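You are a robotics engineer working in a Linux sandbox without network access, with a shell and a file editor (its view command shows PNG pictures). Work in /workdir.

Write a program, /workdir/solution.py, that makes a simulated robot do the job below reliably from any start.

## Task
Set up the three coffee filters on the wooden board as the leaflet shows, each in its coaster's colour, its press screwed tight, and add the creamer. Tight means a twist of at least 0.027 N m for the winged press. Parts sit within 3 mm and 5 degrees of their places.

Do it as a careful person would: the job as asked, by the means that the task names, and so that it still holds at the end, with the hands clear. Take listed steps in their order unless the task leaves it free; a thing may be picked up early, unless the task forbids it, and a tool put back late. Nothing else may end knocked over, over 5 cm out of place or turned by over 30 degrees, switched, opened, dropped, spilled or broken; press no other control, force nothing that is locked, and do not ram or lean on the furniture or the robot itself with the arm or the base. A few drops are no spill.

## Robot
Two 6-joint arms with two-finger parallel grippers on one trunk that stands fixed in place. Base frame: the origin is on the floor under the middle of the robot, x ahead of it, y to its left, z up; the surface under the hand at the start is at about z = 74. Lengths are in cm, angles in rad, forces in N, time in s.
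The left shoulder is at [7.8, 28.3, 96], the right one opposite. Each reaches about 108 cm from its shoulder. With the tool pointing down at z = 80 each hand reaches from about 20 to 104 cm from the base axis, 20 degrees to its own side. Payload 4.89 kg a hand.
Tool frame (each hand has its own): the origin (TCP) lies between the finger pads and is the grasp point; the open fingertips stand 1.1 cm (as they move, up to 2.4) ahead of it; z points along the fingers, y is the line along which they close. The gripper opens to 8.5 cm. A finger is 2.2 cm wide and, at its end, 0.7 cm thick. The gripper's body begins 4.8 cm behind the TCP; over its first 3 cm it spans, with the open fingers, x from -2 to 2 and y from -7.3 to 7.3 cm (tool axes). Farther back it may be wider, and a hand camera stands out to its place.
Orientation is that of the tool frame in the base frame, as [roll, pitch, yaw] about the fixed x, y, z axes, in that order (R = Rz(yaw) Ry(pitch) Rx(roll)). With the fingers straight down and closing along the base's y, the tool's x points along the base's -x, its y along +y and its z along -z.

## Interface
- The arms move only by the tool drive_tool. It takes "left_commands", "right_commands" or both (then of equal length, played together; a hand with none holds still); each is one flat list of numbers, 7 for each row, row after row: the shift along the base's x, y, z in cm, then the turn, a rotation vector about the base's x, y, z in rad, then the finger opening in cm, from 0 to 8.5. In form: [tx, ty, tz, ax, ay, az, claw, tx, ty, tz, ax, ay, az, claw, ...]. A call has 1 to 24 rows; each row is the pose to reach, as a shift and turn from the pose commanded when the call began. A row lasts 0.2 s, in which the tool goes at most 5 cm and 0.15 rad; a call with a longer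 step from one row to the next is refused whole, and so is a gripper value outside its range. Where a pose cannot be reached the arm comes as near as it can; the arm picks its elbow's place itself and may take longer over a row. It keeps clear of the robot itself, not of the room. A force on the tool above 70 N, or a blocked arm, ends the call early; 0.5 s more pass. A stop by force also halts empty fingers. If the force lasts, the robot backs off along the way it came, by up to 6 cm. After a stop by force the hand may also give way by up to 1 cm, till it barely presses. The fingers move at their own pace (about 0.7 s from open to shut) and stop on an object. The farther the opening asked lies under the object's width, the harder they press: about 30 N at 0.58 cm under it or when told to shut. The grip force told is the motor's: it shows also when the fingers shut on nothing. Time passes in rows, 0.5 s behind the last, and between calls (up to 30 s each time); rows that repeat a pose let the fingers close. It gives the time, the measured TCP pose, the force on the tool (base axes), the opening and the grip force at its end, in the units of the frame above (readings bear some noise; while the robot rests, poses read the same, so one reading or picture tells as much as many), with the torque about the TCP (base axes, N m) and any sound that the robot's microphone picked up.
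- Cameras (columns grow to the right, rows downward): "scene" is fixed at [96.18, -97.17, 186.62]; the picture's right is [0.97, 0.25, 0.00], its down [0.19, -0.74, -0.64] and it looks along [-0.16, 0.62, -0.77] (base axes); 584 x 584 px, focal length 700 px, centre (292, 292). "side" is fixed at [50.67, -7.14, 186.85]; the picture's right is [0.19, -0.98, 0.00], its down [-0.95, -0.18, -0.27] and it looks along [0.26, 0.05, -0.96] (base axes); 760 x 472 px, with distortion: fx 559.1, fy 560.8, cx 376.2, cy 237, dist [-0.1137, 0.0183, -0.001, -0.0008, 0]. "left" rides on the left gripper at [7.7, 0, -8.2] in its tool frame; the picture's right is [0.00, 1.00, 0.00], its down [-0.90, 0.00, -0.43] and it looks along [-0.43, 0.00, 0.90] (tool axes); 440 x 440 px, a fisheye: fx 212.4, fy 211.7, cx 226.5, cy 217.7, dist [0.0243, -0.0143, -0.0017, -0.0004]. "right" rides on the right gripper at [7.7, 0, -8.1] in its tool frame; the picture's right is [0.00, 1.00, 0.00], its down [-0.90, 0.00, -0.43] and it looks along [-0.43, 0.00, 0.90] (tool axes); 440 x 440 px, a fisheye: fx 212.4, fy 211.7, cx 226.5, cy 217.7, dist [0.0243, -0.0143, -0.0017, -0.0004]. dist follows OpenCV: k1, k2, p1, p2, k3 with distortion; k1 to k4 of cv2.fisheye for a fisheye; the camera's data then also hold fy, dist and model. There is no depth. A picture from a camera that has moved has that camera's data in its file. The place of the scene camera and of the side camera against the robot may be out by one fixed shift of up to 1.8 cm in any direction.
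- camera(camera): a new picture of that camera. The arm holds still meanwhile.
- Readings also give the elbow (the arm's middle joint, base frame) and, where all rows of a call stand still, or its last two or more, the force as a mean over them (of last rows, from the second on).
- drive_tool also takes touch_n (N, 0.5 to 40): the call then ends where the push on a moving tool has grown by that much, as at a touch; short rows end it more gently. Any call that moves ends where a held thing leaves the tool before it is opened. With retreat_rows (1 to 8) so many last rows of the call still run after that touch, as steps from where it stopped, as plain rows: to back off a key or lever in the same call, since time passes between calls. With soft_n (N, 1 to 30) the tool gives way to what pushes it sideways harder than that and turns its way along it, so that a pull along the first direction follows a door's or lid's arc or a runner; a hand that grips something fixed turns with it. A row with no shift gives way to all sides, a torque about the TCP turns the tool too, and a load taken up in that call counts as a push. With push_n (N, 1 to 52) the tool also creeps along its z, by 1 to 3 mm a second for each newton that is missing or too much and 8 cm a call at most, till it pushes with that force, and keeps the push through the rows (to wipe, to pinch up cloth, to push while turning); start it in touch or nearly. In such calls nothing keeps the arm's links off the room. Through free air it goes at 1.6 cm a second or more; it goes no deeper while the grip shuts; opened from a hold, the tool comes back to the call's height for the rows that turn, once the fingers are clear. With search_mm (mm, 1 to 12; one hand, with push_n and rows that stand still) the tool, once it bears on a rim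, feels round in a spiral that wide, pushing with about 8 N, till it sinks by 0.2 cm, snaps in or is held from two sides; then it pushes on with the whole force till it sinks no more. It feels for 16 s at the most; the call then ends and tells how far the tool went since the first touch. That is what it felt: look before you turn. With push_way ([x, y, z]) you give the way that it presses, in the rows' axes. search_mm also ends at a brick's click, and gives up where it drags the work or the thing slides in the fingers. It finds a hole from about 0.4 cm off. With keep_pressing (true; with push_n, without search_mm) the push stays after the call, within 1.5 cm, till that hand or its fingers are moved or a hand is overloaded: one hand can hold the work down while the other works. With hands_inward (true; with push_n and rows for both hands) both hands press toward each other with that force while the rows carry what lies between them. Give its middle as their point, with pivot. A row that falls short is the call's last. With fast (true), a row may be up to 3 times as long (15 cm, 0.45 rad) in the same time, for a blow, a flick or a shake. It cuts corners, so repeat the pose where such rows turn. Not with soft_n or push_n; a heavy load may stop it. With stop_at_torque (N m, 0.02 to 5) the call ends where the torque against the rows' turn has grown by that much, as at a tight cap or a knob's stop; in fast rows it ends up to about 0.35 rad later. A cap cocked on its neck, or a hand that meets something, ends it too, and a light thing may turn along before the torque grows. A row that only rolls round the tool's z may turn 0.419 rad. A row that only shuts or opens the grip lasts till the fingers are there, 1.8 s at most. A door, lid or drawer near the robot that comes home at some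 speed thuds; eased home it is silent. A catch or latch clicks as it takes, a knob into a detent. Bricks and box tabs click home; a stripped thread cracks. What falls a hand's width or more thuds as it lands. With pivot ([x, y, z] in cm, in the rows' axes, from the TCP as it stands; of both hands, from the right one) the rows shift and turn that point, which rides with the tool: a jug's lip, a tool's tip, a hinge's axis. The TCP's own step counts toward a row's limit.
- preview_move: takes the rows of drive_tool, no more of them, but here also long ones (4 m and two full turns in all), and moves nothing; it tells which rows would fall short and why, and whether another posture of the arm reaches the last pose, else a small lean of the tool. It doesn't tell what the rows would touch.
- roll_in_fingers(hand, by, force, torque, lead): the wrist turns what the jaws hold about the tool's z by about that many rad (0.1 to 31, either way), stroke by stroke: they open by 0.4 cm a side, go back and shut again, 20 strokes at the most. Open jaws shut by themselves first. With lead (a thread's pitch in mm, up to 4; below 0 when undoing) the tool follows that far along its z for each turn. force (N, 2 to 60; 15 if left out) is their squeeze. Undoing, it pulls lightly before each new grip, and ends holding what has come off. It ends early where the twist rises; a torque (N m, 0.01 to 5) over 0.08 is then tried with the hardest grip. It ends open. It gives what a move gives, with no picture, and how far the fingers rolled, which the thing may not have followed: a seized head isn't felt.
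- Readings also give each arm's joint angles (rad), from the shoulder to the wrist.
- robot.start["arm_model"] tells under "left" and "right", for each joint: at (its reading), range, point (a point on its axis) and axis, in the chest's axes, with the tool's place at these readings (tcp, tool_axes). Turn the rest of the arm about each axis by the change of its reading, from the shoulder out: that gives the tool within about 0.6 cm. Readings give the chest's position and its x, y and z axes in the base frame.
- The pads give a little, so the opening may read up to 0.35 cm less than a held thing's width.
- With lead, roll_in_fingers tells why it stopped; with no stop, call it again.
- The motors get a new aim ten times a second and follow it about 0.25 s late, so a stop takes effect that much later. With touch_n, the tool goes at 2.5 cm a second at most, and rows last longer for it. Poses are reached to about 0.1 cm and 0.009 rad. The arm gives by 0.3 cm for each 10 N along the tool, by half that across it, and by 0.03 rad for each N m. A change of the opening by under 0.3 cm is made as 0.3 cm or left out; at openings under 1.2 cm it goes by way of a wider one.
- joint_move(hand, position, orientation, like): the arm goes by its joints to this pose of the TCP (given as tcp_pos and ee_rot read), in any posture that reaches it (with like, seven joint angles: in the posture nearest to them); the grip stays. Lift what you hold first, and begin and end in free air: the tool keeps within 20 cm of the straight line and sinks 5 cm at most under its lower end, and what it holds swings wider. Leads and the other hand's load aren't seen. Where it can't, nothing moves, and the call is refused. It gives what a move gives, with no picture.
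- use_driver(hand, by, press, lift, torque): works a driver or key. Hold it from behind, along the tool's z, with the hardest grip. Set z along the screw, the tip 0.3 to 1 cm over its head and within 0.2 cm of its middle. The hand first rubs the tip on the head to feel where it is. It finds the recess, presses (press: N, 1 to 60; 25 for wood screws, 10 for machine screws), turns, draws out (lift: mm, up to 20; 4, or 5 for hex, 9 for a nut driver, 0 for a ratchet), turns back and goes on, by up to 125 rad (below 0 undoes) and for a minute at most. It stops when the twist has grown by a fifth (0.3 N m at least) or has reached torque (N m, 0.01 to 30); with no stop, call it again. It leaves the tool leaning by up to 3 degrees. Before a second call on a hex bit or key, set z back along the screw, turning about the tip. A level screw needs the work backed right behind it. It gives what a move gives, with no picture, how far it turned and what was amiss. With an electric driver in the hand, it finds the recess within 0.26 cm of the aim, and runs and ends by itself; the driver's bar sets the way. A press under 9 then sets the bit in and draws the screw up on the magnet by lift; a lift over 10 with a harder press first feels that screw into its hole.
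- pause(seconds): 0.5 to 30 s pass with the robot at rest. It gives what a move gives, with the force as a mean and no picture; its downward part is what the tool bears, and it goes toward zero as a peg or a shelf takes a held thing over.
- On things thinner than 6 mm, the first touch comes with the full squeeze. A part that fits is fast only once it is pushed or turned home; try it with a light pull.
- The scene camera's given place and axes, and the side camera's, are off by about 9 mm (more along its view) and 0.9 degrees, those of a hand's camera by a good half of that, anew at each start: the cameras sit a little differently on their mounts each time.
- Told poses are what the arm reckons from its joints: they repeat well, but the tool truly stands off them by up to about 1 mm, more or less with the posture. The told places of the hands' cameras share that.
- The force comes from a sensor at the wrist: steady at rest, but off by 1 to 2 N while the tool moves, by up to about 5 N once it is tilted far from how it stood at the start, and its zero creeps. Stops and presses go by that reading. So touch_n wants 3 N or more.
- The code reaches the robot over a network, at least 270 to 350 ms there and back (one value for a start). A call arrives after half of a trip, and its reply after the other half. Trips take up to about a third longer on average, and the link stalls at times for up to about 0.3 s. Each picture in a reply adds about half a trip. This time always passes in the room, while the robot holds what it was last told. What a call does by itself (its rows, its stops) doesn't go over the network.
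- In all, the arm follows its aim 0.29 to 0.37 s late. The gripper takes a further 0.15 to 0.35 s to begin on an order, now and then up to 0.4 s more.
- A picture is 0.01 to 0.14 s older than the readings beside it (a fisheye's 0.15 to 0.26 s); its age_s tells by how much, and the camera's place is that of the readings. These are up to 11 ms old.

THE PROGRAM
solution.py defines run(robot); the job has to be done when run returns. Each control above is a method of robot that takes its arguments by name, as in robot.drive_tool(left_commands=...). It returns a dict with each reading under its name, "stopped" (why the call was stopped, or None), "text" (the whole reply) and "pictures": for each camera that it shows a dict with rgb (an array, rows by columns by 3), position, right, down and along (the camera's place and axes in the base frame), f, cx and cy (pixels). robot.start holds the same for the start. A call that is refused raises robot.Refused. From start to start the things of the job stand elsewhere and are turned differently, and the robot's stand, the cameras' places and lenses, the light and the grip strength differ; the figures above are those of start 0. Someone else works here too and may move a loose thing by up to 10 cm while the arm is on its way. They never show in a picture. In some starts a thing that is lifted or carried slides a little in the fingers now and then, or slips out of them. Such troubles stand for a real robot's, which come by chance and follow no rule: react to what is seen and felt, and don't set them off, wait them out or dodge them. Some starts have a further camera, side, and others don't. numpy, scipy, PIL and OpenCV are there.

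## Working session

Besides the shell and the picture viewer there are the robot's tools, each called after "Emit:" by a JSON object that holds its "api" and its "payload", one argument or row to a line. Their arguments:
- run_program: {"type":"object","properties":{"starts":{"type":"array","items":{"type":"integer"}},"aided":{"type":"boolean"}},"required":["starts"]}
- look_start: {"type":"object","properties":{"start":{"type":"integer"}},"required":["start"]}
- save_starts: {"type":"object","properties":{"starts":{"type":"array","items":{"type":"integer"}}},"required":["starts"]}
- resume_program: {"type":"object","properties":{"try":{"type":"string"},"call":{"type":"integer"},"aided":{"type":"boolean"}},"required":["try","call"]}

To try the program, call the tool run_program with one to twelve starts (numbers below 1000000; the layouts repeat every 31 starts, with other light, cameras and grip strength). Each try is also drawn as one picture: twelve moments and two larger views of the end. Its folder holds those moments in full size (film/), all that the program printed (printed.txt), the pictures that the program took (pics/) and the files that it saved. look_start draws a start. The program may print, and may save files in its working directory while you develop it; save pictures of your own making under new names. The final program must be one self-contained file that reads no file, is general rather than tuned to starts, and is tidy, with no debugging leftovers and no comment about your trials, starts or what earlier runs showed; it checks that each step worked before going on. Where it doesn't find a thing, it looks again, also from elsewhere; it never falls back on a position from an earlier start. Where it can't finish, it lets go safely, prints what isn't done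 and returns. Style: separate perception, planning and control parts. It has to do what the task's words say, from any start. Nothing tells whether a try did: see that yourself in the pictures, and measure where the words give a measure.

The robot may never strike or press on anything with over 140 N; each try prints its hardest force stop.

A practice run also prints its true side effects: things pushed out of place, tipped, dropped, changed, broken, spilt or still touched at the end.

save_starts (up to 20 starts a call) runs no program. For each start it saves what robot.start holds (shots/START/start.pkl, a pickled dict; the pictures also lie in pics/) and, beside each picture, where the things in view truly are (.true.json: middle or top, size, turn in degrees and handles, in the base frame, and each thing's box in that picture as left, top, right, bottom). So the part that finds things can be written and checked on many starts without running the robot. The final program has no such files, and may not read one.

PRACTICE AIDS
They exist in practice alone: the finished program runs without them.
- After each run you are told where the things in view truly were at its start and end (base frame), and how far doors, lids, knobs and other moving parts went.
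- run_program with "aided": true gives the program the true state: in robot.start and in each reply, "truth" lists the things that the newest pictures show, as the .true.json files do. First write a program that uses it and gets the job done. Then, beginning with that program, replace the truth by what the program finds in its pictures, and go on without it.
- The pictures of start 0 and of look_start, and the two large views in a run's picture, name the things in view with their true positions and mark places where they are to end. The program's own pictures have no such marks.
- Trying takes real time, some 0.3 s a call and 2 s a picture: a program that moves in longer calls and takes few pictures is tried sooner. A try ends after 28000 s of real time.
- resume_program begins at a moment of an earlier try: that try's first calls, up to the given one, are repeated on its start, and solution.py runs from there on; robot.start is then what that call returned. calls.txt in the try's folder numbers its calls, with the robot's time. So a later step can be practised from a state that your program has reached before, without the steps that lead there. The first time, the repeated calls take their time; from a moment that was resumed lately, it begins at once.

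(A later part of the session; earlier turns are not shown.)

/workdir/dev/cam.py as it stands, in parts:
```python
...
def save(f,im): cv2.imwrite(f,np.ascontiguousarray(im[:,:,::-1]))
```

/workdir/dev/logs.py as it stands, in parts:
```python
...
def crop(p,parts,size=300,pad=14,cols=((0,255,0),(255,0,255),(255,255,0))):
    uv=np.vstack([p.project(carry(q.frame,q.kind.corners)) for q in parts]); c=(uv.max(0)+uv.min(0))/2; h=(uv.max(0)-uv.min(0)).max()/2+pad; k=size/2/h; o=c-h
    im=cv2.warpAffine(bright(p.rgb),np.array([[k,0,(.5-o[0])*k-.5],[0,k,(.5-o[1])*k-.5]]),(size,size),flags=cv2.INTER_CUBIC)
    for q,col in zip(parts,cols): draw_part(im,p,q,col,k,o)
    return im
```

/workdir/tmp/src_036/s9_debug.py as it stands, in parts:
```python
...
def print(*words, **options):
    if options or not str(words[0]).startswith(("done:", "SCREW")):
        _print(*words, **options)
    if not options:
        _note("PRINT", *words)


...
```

```bash
cd /workdir && for s in 122 123 124 125 126 127 128 129 130 131; do echo "=== $s  $(md5sum < runs/036_start$s/solution.py)  calls: $(wc -l < runs/036_start$s/calls.txt)"; cat runs/036_start$s/printed.txt | cut -c1-200 | tail -25; done; python3 -c "
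from PIL import Image
im=Image.open('runs/036_start122/film.png');print(im.size)"; ls runs/036_start122/film
```

```text
=== 122  e16dbdf017c7d4e7cffb1a81c847f1d9  -  calls: 805
done: the glass of the red filter
done: the glass of the gold filter
done: the creamer
done: the glass of the blue filter
done: the drip plate of the red filter
done: the drip plate of the gold filter
done: the drip plate of the blue filter
trouble with the cup of the red filter: it slipped out of the fingers
the red cup is no longer where it was
the table has changed
done: the cup of the red filter
done: the cup of the gold filter
done: the cup of the blue filter
trouble with the press of the red filter: it slipped out of the fingers
done: the press of the red filter
done: screwing the red filter's press tight
trouble with the press of the gold filter: it slipped out of the fingers
done: the press of the gold filter
done: screwing the gold filter's press tight
done: the press of the blue filter
done: screwing the blue filter's press tight
done: the lid of the red filter
done: the lid of the gold filter
done: the lid of the blue filter
=== 123  e16dbdf017c7d4e7cffb1a81c847f1d9  -  calls: 648
done: the glass of the red filter
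done: the glass of the gold filter
done: the creamer
done: the glass of the blue filter
done: the drip plate of the red filter
done: the drip plate of the gold filter
done: the drip plate of the blue filter
done: the cup of the red filter
done: the cup of the gold filter
done: the cup of the blue filter
done: the press of the red filter
done: screwing the red filter's press tight
done: the press of the gold filter
done: screwing the gold filter's press tight
done: the press of the blue filter
done: screwing the blue filter's press tight
done: the lid of the red filter
done: the lid of the gold filter
done: the lid of the blue filter
=== 124  e16dbdf017c7d4e7cffb1a81c847f1d9  -  calls: 814
trouble with the glass of the red filter: it slipped out of the fingers
done: the glass of the red filter
done: the glass of the gold filter
done: the creamer
done: the glass of the blue filter
the red drip plate is not where it was
done: the drip plate of the red filter
done: the drip plate of the gold filter
done: the drip plate of the blue filter
done: the cup of the red filter
done: the cup of the gold filter
done: the cup of the blue filter
trouble with the press of the red filter: it slipped out of the fingers
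trouble with the press of the red filter: it slipped out of the fingers
done: the press of the red filter
done: screwing the red filter's press tight
trouble with the press of the gold filter: it slipped out of the fingers
done: the press of the gold filter
done: screwing the gold filter's press tight
done: the press of the blue filter
done: screwing the blue filter's press tight
done: the lid of the red filter
done: the lid of the gold filter
done: the lid of the blue filter
=== 125  e16dbdf017c7d4e7cffb1a81c847f1d9  -  calls: 680
done: the glass of the red filter
done: the glass of the gold filter
done: the creamer
done: the glass of the blue filter
done: the drip plate of the red filter
done: the drip plate of the gold filter
done: the drip plate of the blue filter
done: the cup of the red filter
done: the cup of the gold filter
done: the cup of the blue filter
done: the press of the red filter
done: screwing the red filter's press tight
done: the press of the gold filter
done: screwing the gold filter's press tight
done: the press of the blue filter
done: screwing the blue filter's press tight
done: the lid of the red filter
done: the lid of the gold filter
done: the lid of the blue filter
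=== 126  e16dbdf017c7d4e7cffb1a81c847f1d9  -  calls: 658
done: the glass of the red filter
done: the glass of the gold filter
done: the creamer
done: the glass of the blue filter
done: the drip plate of the red filter
done: the drip plate of the gold filter
done: the drip plate of the blue filter
done: the cup of the red filter
done: the cup of the gold filter
done: the cup of the blue filter
done: the press of the red filter
done: screwing the red filter's press tight
done: the press of the gold filter
done: screwing the gold filter's press tight
done: the press of the blue filter
done: screwing the blue filter's press tight
done: the lid of the red filter
done: the lid of the gold filter
done: the lid of the blue filter
=== 127  e16dbdf017c7d4e7cffb1a81c847f1d9  -  calls: 677
done: the glass of the red filter
done: the glass of the gold filter
done: the creamer
done: the glass of the blue filter
done: the drip plate of the red filter
done: the drip plate of the gold filter
done: the drip plate of the blue filter
done: the cup of the red filter
done: the cup of the gold filter
done: the cup of the blue filter
trouble with the press of the red filter: it slipped out of the fingers
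the press is not where it was
done: the press of the red filter
done: screwing the red filter's press tight
done: the press of the gold filter
done: screwing the gold filter's press tight
done: the press of the blue filter
done: screwing the blue filter's press tight
done: the lid of the red filter
done: the lid of the gold filter
done: the lid of the blue filter
=== 128  e16dbdf017c7d4e7cffb1a81c847f1d9  -  calls: 710
trouble with the glass of the red filter: it slipped out of the fingers
done: the glass of the red filter
done: the glass of the gold filter
done: the creamer
done: the glass of the blue filter
done: the drip plate of the red filter
done: the drip plate of the gold filter
done: the drip plate of the blue filter
done: the cup of the red filter
done: the cup of the gold filter
the blue cup is not where it was
done: the cup of the blue filter
done: the press of the red filter
done: screwing the red filter's press tight
done: the press of the gold filter
done: screwing the gold filter's press tight
done: the press of the blue filter
done: screwing the blue filter's press tight
done: the lid of the red filter
done: the lid of the gold filter
done: the lid of the blue filter
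=== 129  e16dbdf017c7d4e7cffb1a81c847f1d9  -  calls: 786
done: the glass of the red filter
done: the glass of the gold filter
done: the creamer
done: the glass of the blue filter
done: the drip plate of the red filter
done: the drip plate of the gold filter
done: the drip plate of the blue filter
done: the cup of the red filter
done: the cup of the gold filter
done: the cup of the blue filter
trouble with the press of the red filter: it slipped out of the fingers
done: the press of the red filter
done: screwing the red filter's press tight
trouble with the press of the gold filter: it slipped out of the fingers
trouble with the press of the gold filter: it slipped out of the fingers
trouble with the press of the gold filter: it slipped out of the fingers
done: the press of the gold filter
done: screwing the gold filter's press tight
done: the press of the blue filter
done: screwing the blue filter's press tight
done: the lid of the red filter
done: the lid of the gold filter
done: the lid of the blue filter
=== 130  e16dbdf017c7d4e7cffb1a81c847f1d9  -  calls: 667
done: the glass of the red filter
the glass is not where it was
done: the glass of the gold filter
done: the creamer
done: the glass of the blue filter
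done: the drip plate of the red filter
done: the drip plate of the gold filter
done: the drip plate of the blue filter
done: the cup of the red filter
done: the cup of the gold filter
done: the cup of the blue filter
done: the press of the red filter
done: screwing the red filter's press tight
done: the press of the gold filter
done: screwing the gold filter's press tight
done: the press of the blue filter
done: screwing the blue filter's press tight
done: the lid of the red filter
done: the lid of the gold filter
done: the lid of the blue filter
=== 131  e16dbdf017c7d4e7cffb1a81c847f1d9  -  calls: 672
done: the glass of the red filter
done: the glass of the gold filter
done: the creamer
done: the glass of the blue filter
done: the drip plate of the red filter
done: the drip plate of the gold filter
done: the drip plate of the blue filter
done: the cup of the red filter
done: the cup of the gold filter
done: the cup of the blue filter
done: the press of the red filter
done: screwing the red filter's press tight
done: the press of the gold filter
done: screwing the gold filter's press tight
done: the press of the blue filter
done: screwing the blue filter's press tight
done: the lid of the red filter
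done: the lid of the gold filter
done: the lid of the blue filter
(1280, 1000)
00_0s.png
01_59s.png
02_110s.png
03_191s.png
04_309s.png
05_431s.png
06_680s.png
07_891s.png
08_1106s.png
09_1362s.png
10_1593s.png
11_1900s.png
```

View /workdir/runs/036_start122/film.png

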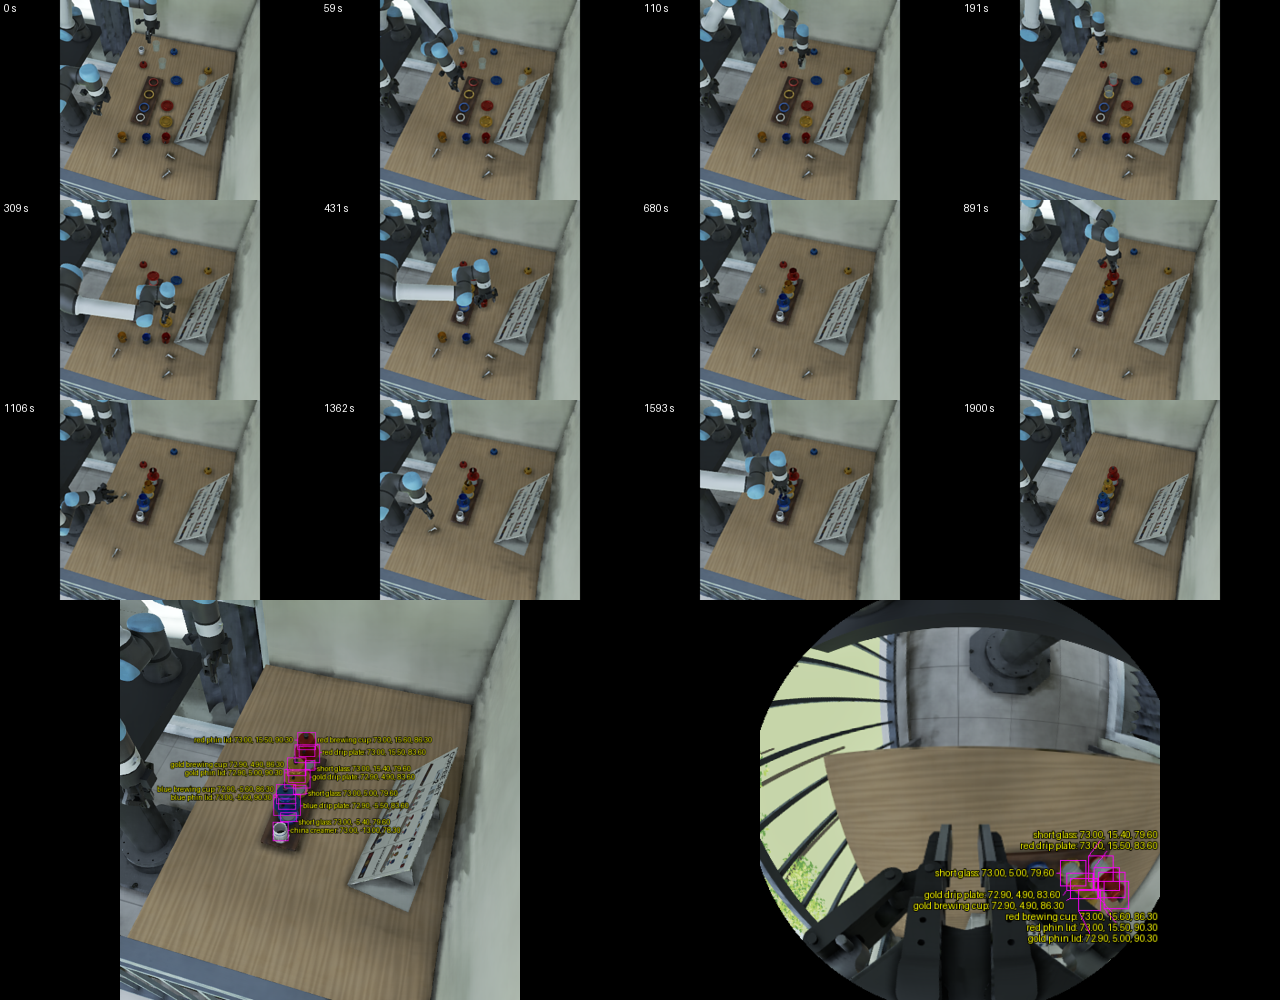

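```bash
cd /workdir && grep -nE "0\.027|TIGHT|tight" solution.py | head -40
```

```text
1019:TIGHT = 0.25            # the least gap that a pose may have
1332:            open_ = least > TIGHT
1337:        return np.where(least > TIGHT, 5 * crowding(least) + np.maximum(1 - margin / 0.25, 0), np.inf)
1368:                needed = np.clip(np.maximum.accumulate(gaps) - 0.15, -9.0, TIGHT - 0.1)
1757:TIGHT_TWIST = 0.027 + 0.033     # N m; what is asked for, and a margin for the sensor's error
1777:        self.tight = set()
2117:            self.tight.discard(colour)
2197:    def tighten(self, colour):
2217:            self.tight.add(colour)
2232:            tight = followed and winder.meets_twist(TIGHT_TWIST, push)
2233:            if followed and not tight:
2238:            if tight and followed:
2240:        raise Trouble("the press does not get tight")
2243:        """Turns the tight press on, and its cup with it, until the knobs point along the board.
2263:            if kind is LID and colour not in self.tight:
2264:                todo.append(Step(STACK.index(PRESS), f"screwing the {colour} filter's press tight",
2265:                                 partial(self.tighten, colour)))
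```

```bash
cd /workdir && python3 -c "
from PIL import Image, ImageDraw
import glob
ims=[]
for s in range(123,132):
    f=sorted(glob.glob(f'runs/036_start{s}/film/*.png'))[-1]
    im=Image.open(f).convert('RGB').resize((500,500))
    ImageDraw.Draw(im).text((6,6),str(s),fill=(255,255,0))
    ims.append(im)
M=Image.new('RGB',(1500,1500))
for i,im in enumerate(ims): M.paste(im,((i%3)*500,(i//3)*500))
M.save('tmp/ends_036.png')
"; sed -n 2195,2256p solution.py; grep -c "slipped" runs/036_start*/printed.txt
```

```text
            self.release(transfer.side, self.centre(transfer.side, colour))

    def tighten(self, colour):
        """Screws a press down until its cup turns along against more than the twist asked for."""
        rig, stack = self.rig, self.stacks[colour]
        cup, press = stack[2:4]
        point = (self.world.coaster(colour) @ shift(z=THREAD_START + PRESS.band[0] + fingertip(PRESS.width)))[:3, 3]
        side, span = self.planner.screwing(point, stack, self.busy)
        self.use(side)
        self.go(side, Winder(rig, side, point, span, press.bearing).frame(3.2))
        rig.open_to(side, Winder.OPENING)
        picture = self.look(side)
        self.locate([picture], cup)
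        press.frame = shift(*(cup.frame - press.frame)[:2, 3]) @ press.frame
        frame, fit = fit_in_cup([picture], press, cup)
        if fit.support < SURE or not sits_right(PRESS, inverse(self.seat_of(PRESS, colour)) @ frame):
            raise Trouble("the press is not to be seen upright in its cup")
        winder = Winder(rig, side, point, span, heading(frame[:, 0]))
        try:
            winder.take_hold()
            self.screw_down(winder, cup)
            self.align(winder, cup)
            self.tight.add(colour)
            winder.ease_off()
        finally:
            winder.let_go()
            press.frame = shift(*point[:2], TABLE + THREAD_END) @ turn(Z * winder.angle)

    def knobs(self, side, cup):
        cup.frame = fit_knobs(self.look(side), cup, self.world.parts)
        return cup.bearing

    def screw_down(self, winder, cup):
        """Winds on until the cup follows the press, and does so against the twist asked for."""
        winder.wind(4.5 * np.pi, PUSH)
        push, followed, before = PUSH, False, self.knobs(winder.side, cup)
        for _ in range(16):
            tight = followed and winder.meets_twist(TIGHT_TWIST, push)
            if followed and not tight:
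                push = HARD_PUSH
            winder.wind(np.pi / 2, push)
            after = self.knobs(winder.side, cup)
            followed, before = abs(wrap(before - after, np.pi)) > 65 * DEG, after
            if tight and followed:
                return
        raise Trouble("the press does not get tight")

    def align(self, winder, cup):
        """Turns the tight press on, and its cup with it, until the knobs point along the board.

        The knobs keep their angle to the hand, so all looks together tell where they point.
        """
        leads = [cup.bearing - winder.angle]
        for _ in range(12):
            lead = leads[-1] + np.median(wrap(np.array(leads) - leads[-1], np.pi))
            error = (winder.angle + lead - heading(self.world.board[:, 1])) % np.pi
            if len(leads) > 2 and abs(wrap(error, np.pi)) < 1.5 * DEG:
                return
            winder.wind(error - 12 * DEG if error > 30 * DEG else error, PUSH)
            leads.append(self.knobs(winder.side, cup) - winder.angle)
        raise Trouble("the knobs do not come to point along the board")

runs/036_start122/printed.txt:3
runs/036_start123/printed.txt:0
runs/036_start124/printed.txt:4
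runs/036_start125/printed.txt:0
runs/036_start126/printed.txt:0
runs/036_start127/printed.txt:1
runs/036_start128/printed.txt:1
runs/036_start129/printed.txt:4
runs/036_start130/printed.txt:0
runs/036_start131/printed.txt:0
```

View /workdir/tmp/ends_036.png

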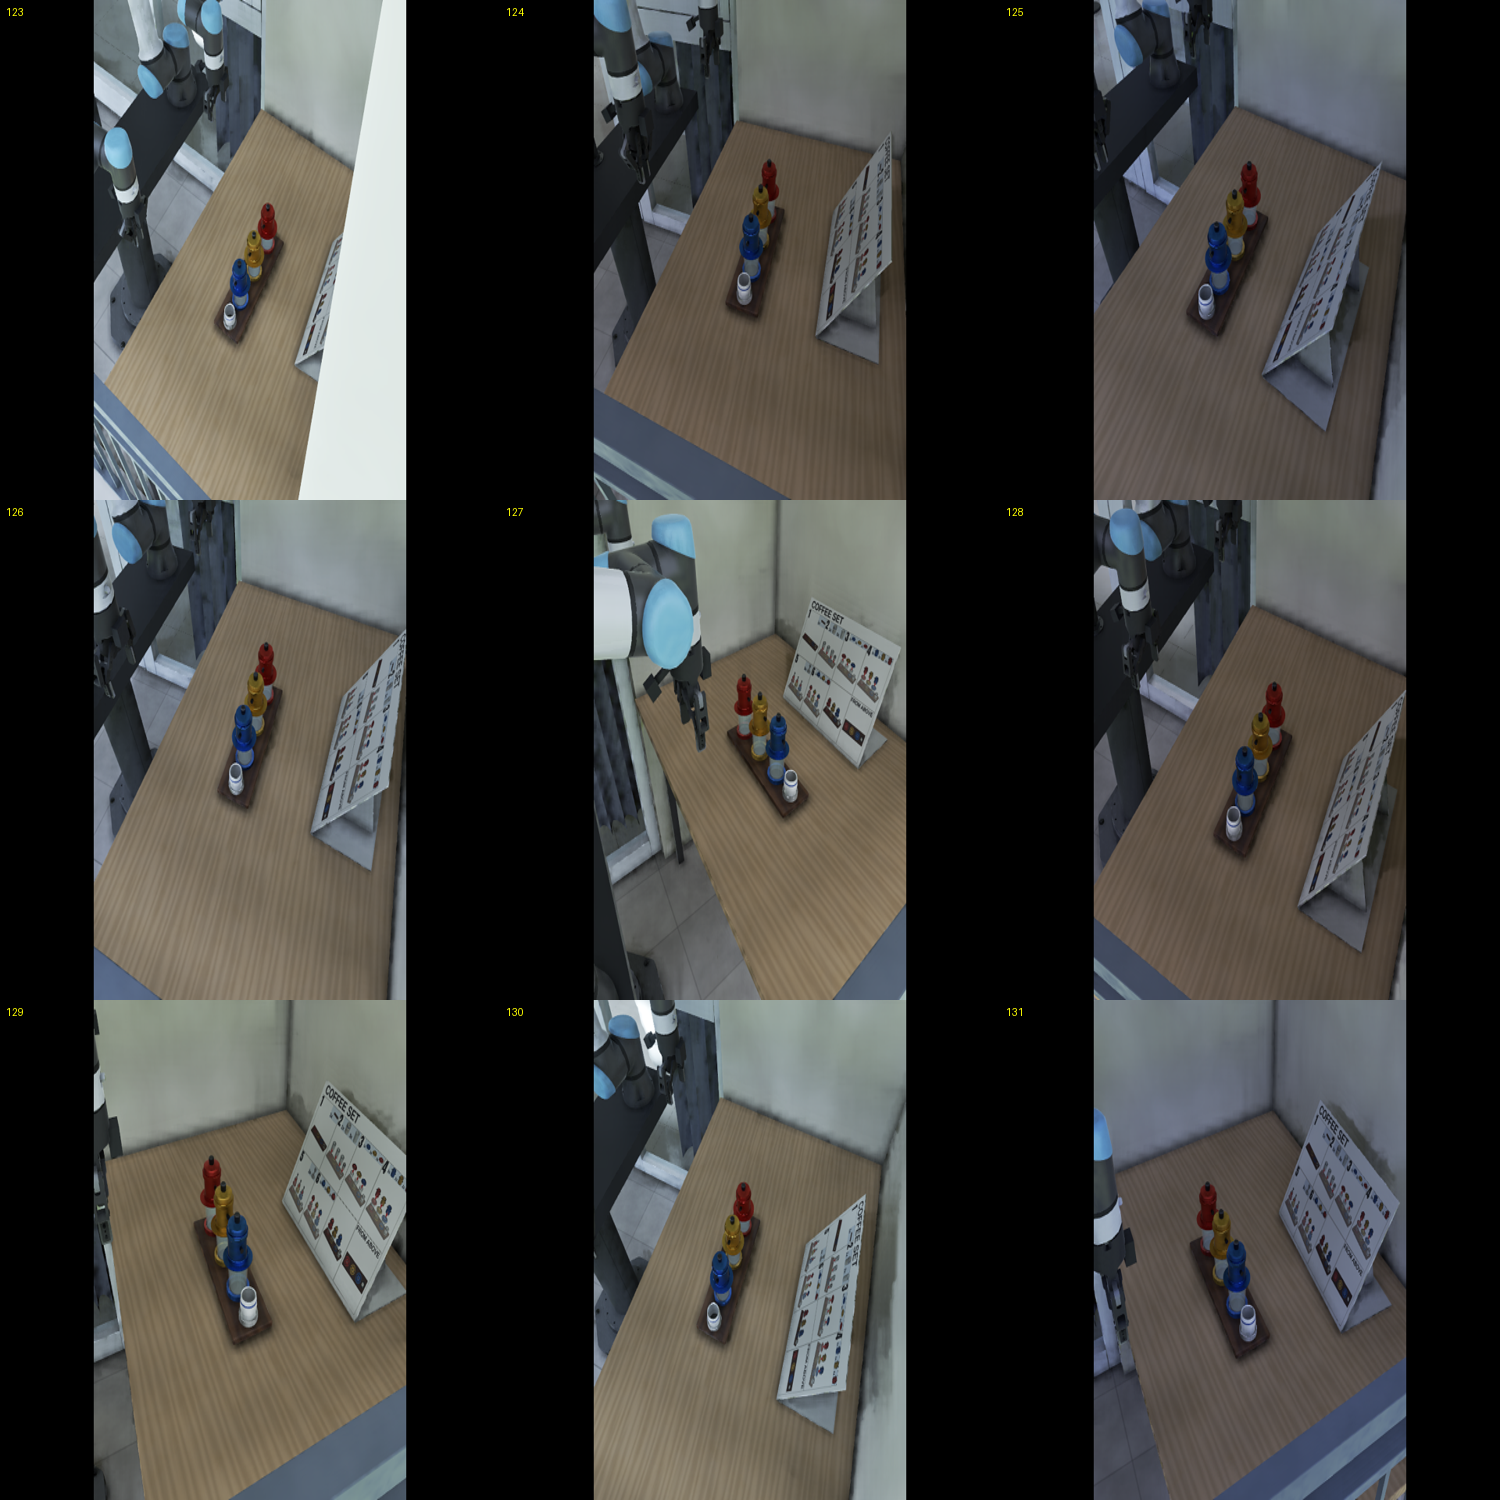

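```bash
cd /workdir && sed -n 2256,2300p solution.py; ls tmp dev | grep -i -E "leaf|sheet" ; python3 -c "
from PIL import Image
import glob
f=sorted(glob.glob('runs/036_start127/film/*.png'))[-1]
im=Image.open(f).convert('RGB');print(im.size)
w,h=im.size
c=im.crop((int(w*0.54),int(h*0.17),int(w*0.82),int(h*0.56)))
c=c.resize((c.width*6,c.height*6),Image.LANCZOS);c.save('tmp/leaflet_check.png');print(c.size)"
```

```text
    def steps(self):
        """The next step of each stack that is not finished, in the leaflet's order; first, what is in the way."""
        todo = [Step(-1, f"taking the {part} off the board", partial(self.clear_away, part))
                for part in self.world.parts if not part.placed and not part.on_table]
        for colour in self.world.colours[:2] + ("grey",) + self.world.colours[2:]:
            kind = self.next_kind(colour)
            if kind is LID and colour not in self.tight:
                todo.append(Step(STACK.index(PRESS), f"screwing the {colour} filter's press tight",
                                 partial(self.tighten, colour)))
            elif kind is CREAMER:
                todo.append(Step(0, "the creamer", partial(self.set_up, kind, colour)))
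            elif kind is not None:
                todo.append(Step(STACK.index(kind), f"the {kind.name} of the {colour} filter",
                                 partial(self.set_up, kind, colour)))
        return sorted(todo, key=lambda step: step.level)

    # ---- coping with trouble -----------------------------------------------

    def recover(self):
        """After a trouble: an empty hand, clear of everything, and the table near it known again."""
        rig, side = self.rig, self.busy
        point = rig.frame(side)[:3, 3]
        self.free_hand(side)
        if rig.frame(side)[2, 3] < TABLE + 22:
            rig.shift_to(side, self.planner.retreat(side, rig.frame(side), rig.width(side)), 0.4)
        if not self.world.missing():
            self.forget_gone(next(self.circle_round(np.append(point[:2], TABLE), 28, 1)))
        self.inspect(point, 12)

    def free_hand(self, side):
        """Puts down what the hand holds; what it has lost counts as missing."""
        for way in (self.put_away, self.put_away, self.put_straight_down):
            if self.loads[side] is not None and self.rig.held[side] is not None:
                self.attempt("putting a part down", partial(way, side))
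        if self.loads[side] is not None:
            self.world.forget(self.loads[side].part)
            self.loads[side] = None
            self.rig.open_to(side, min(8.5, self.rig.opening[side] + 1.6))

    def put_away(self, side):
        rig, part = self.rig, self.loads[side].part
        rig.feel_to(side, shift(z=part.kind.sink + 1.2) @ rig.frame(side))
        self.measure_load(side, self.look(side))
        goal = self.planner.way_out(side, self.loads[side], rig.width(side), rig.frame(side))
leaf.py
(640, 400)
(1074, 936)
```

View /workdir/tmp/leaflet_check.png

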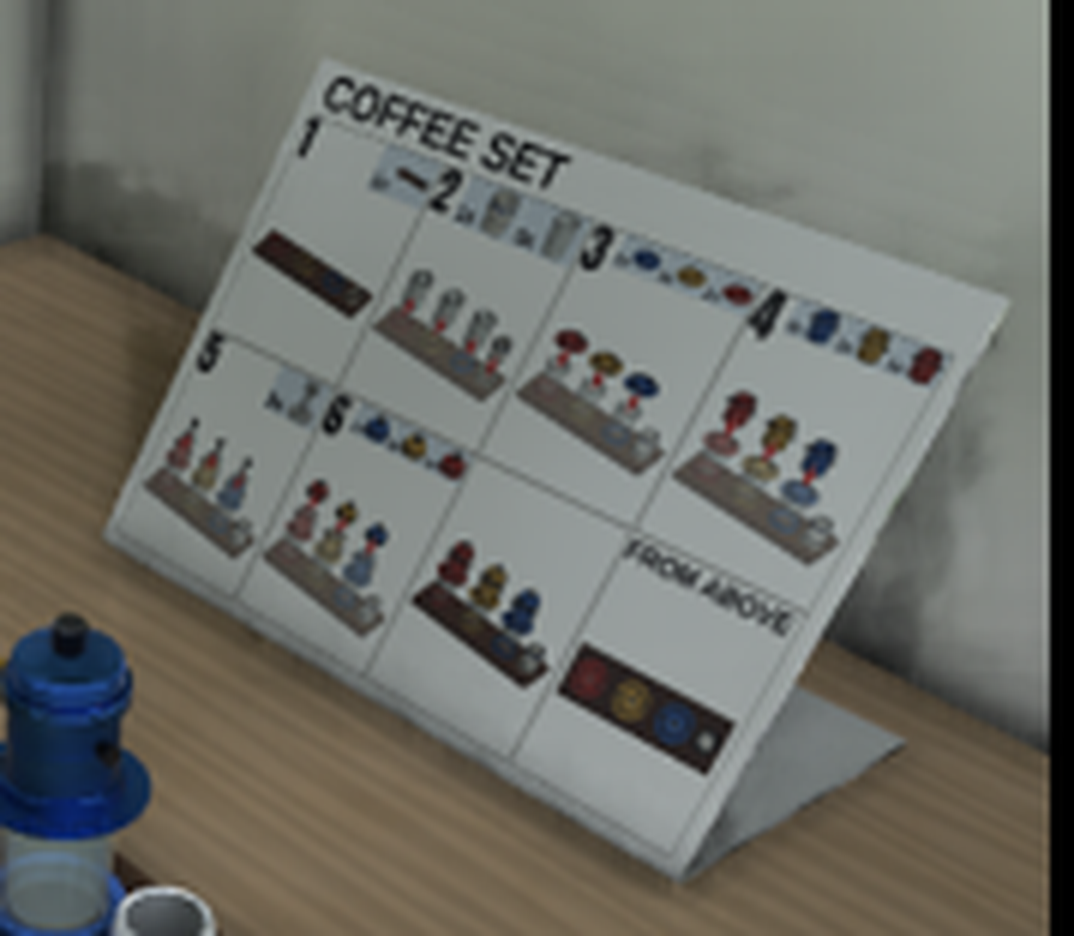

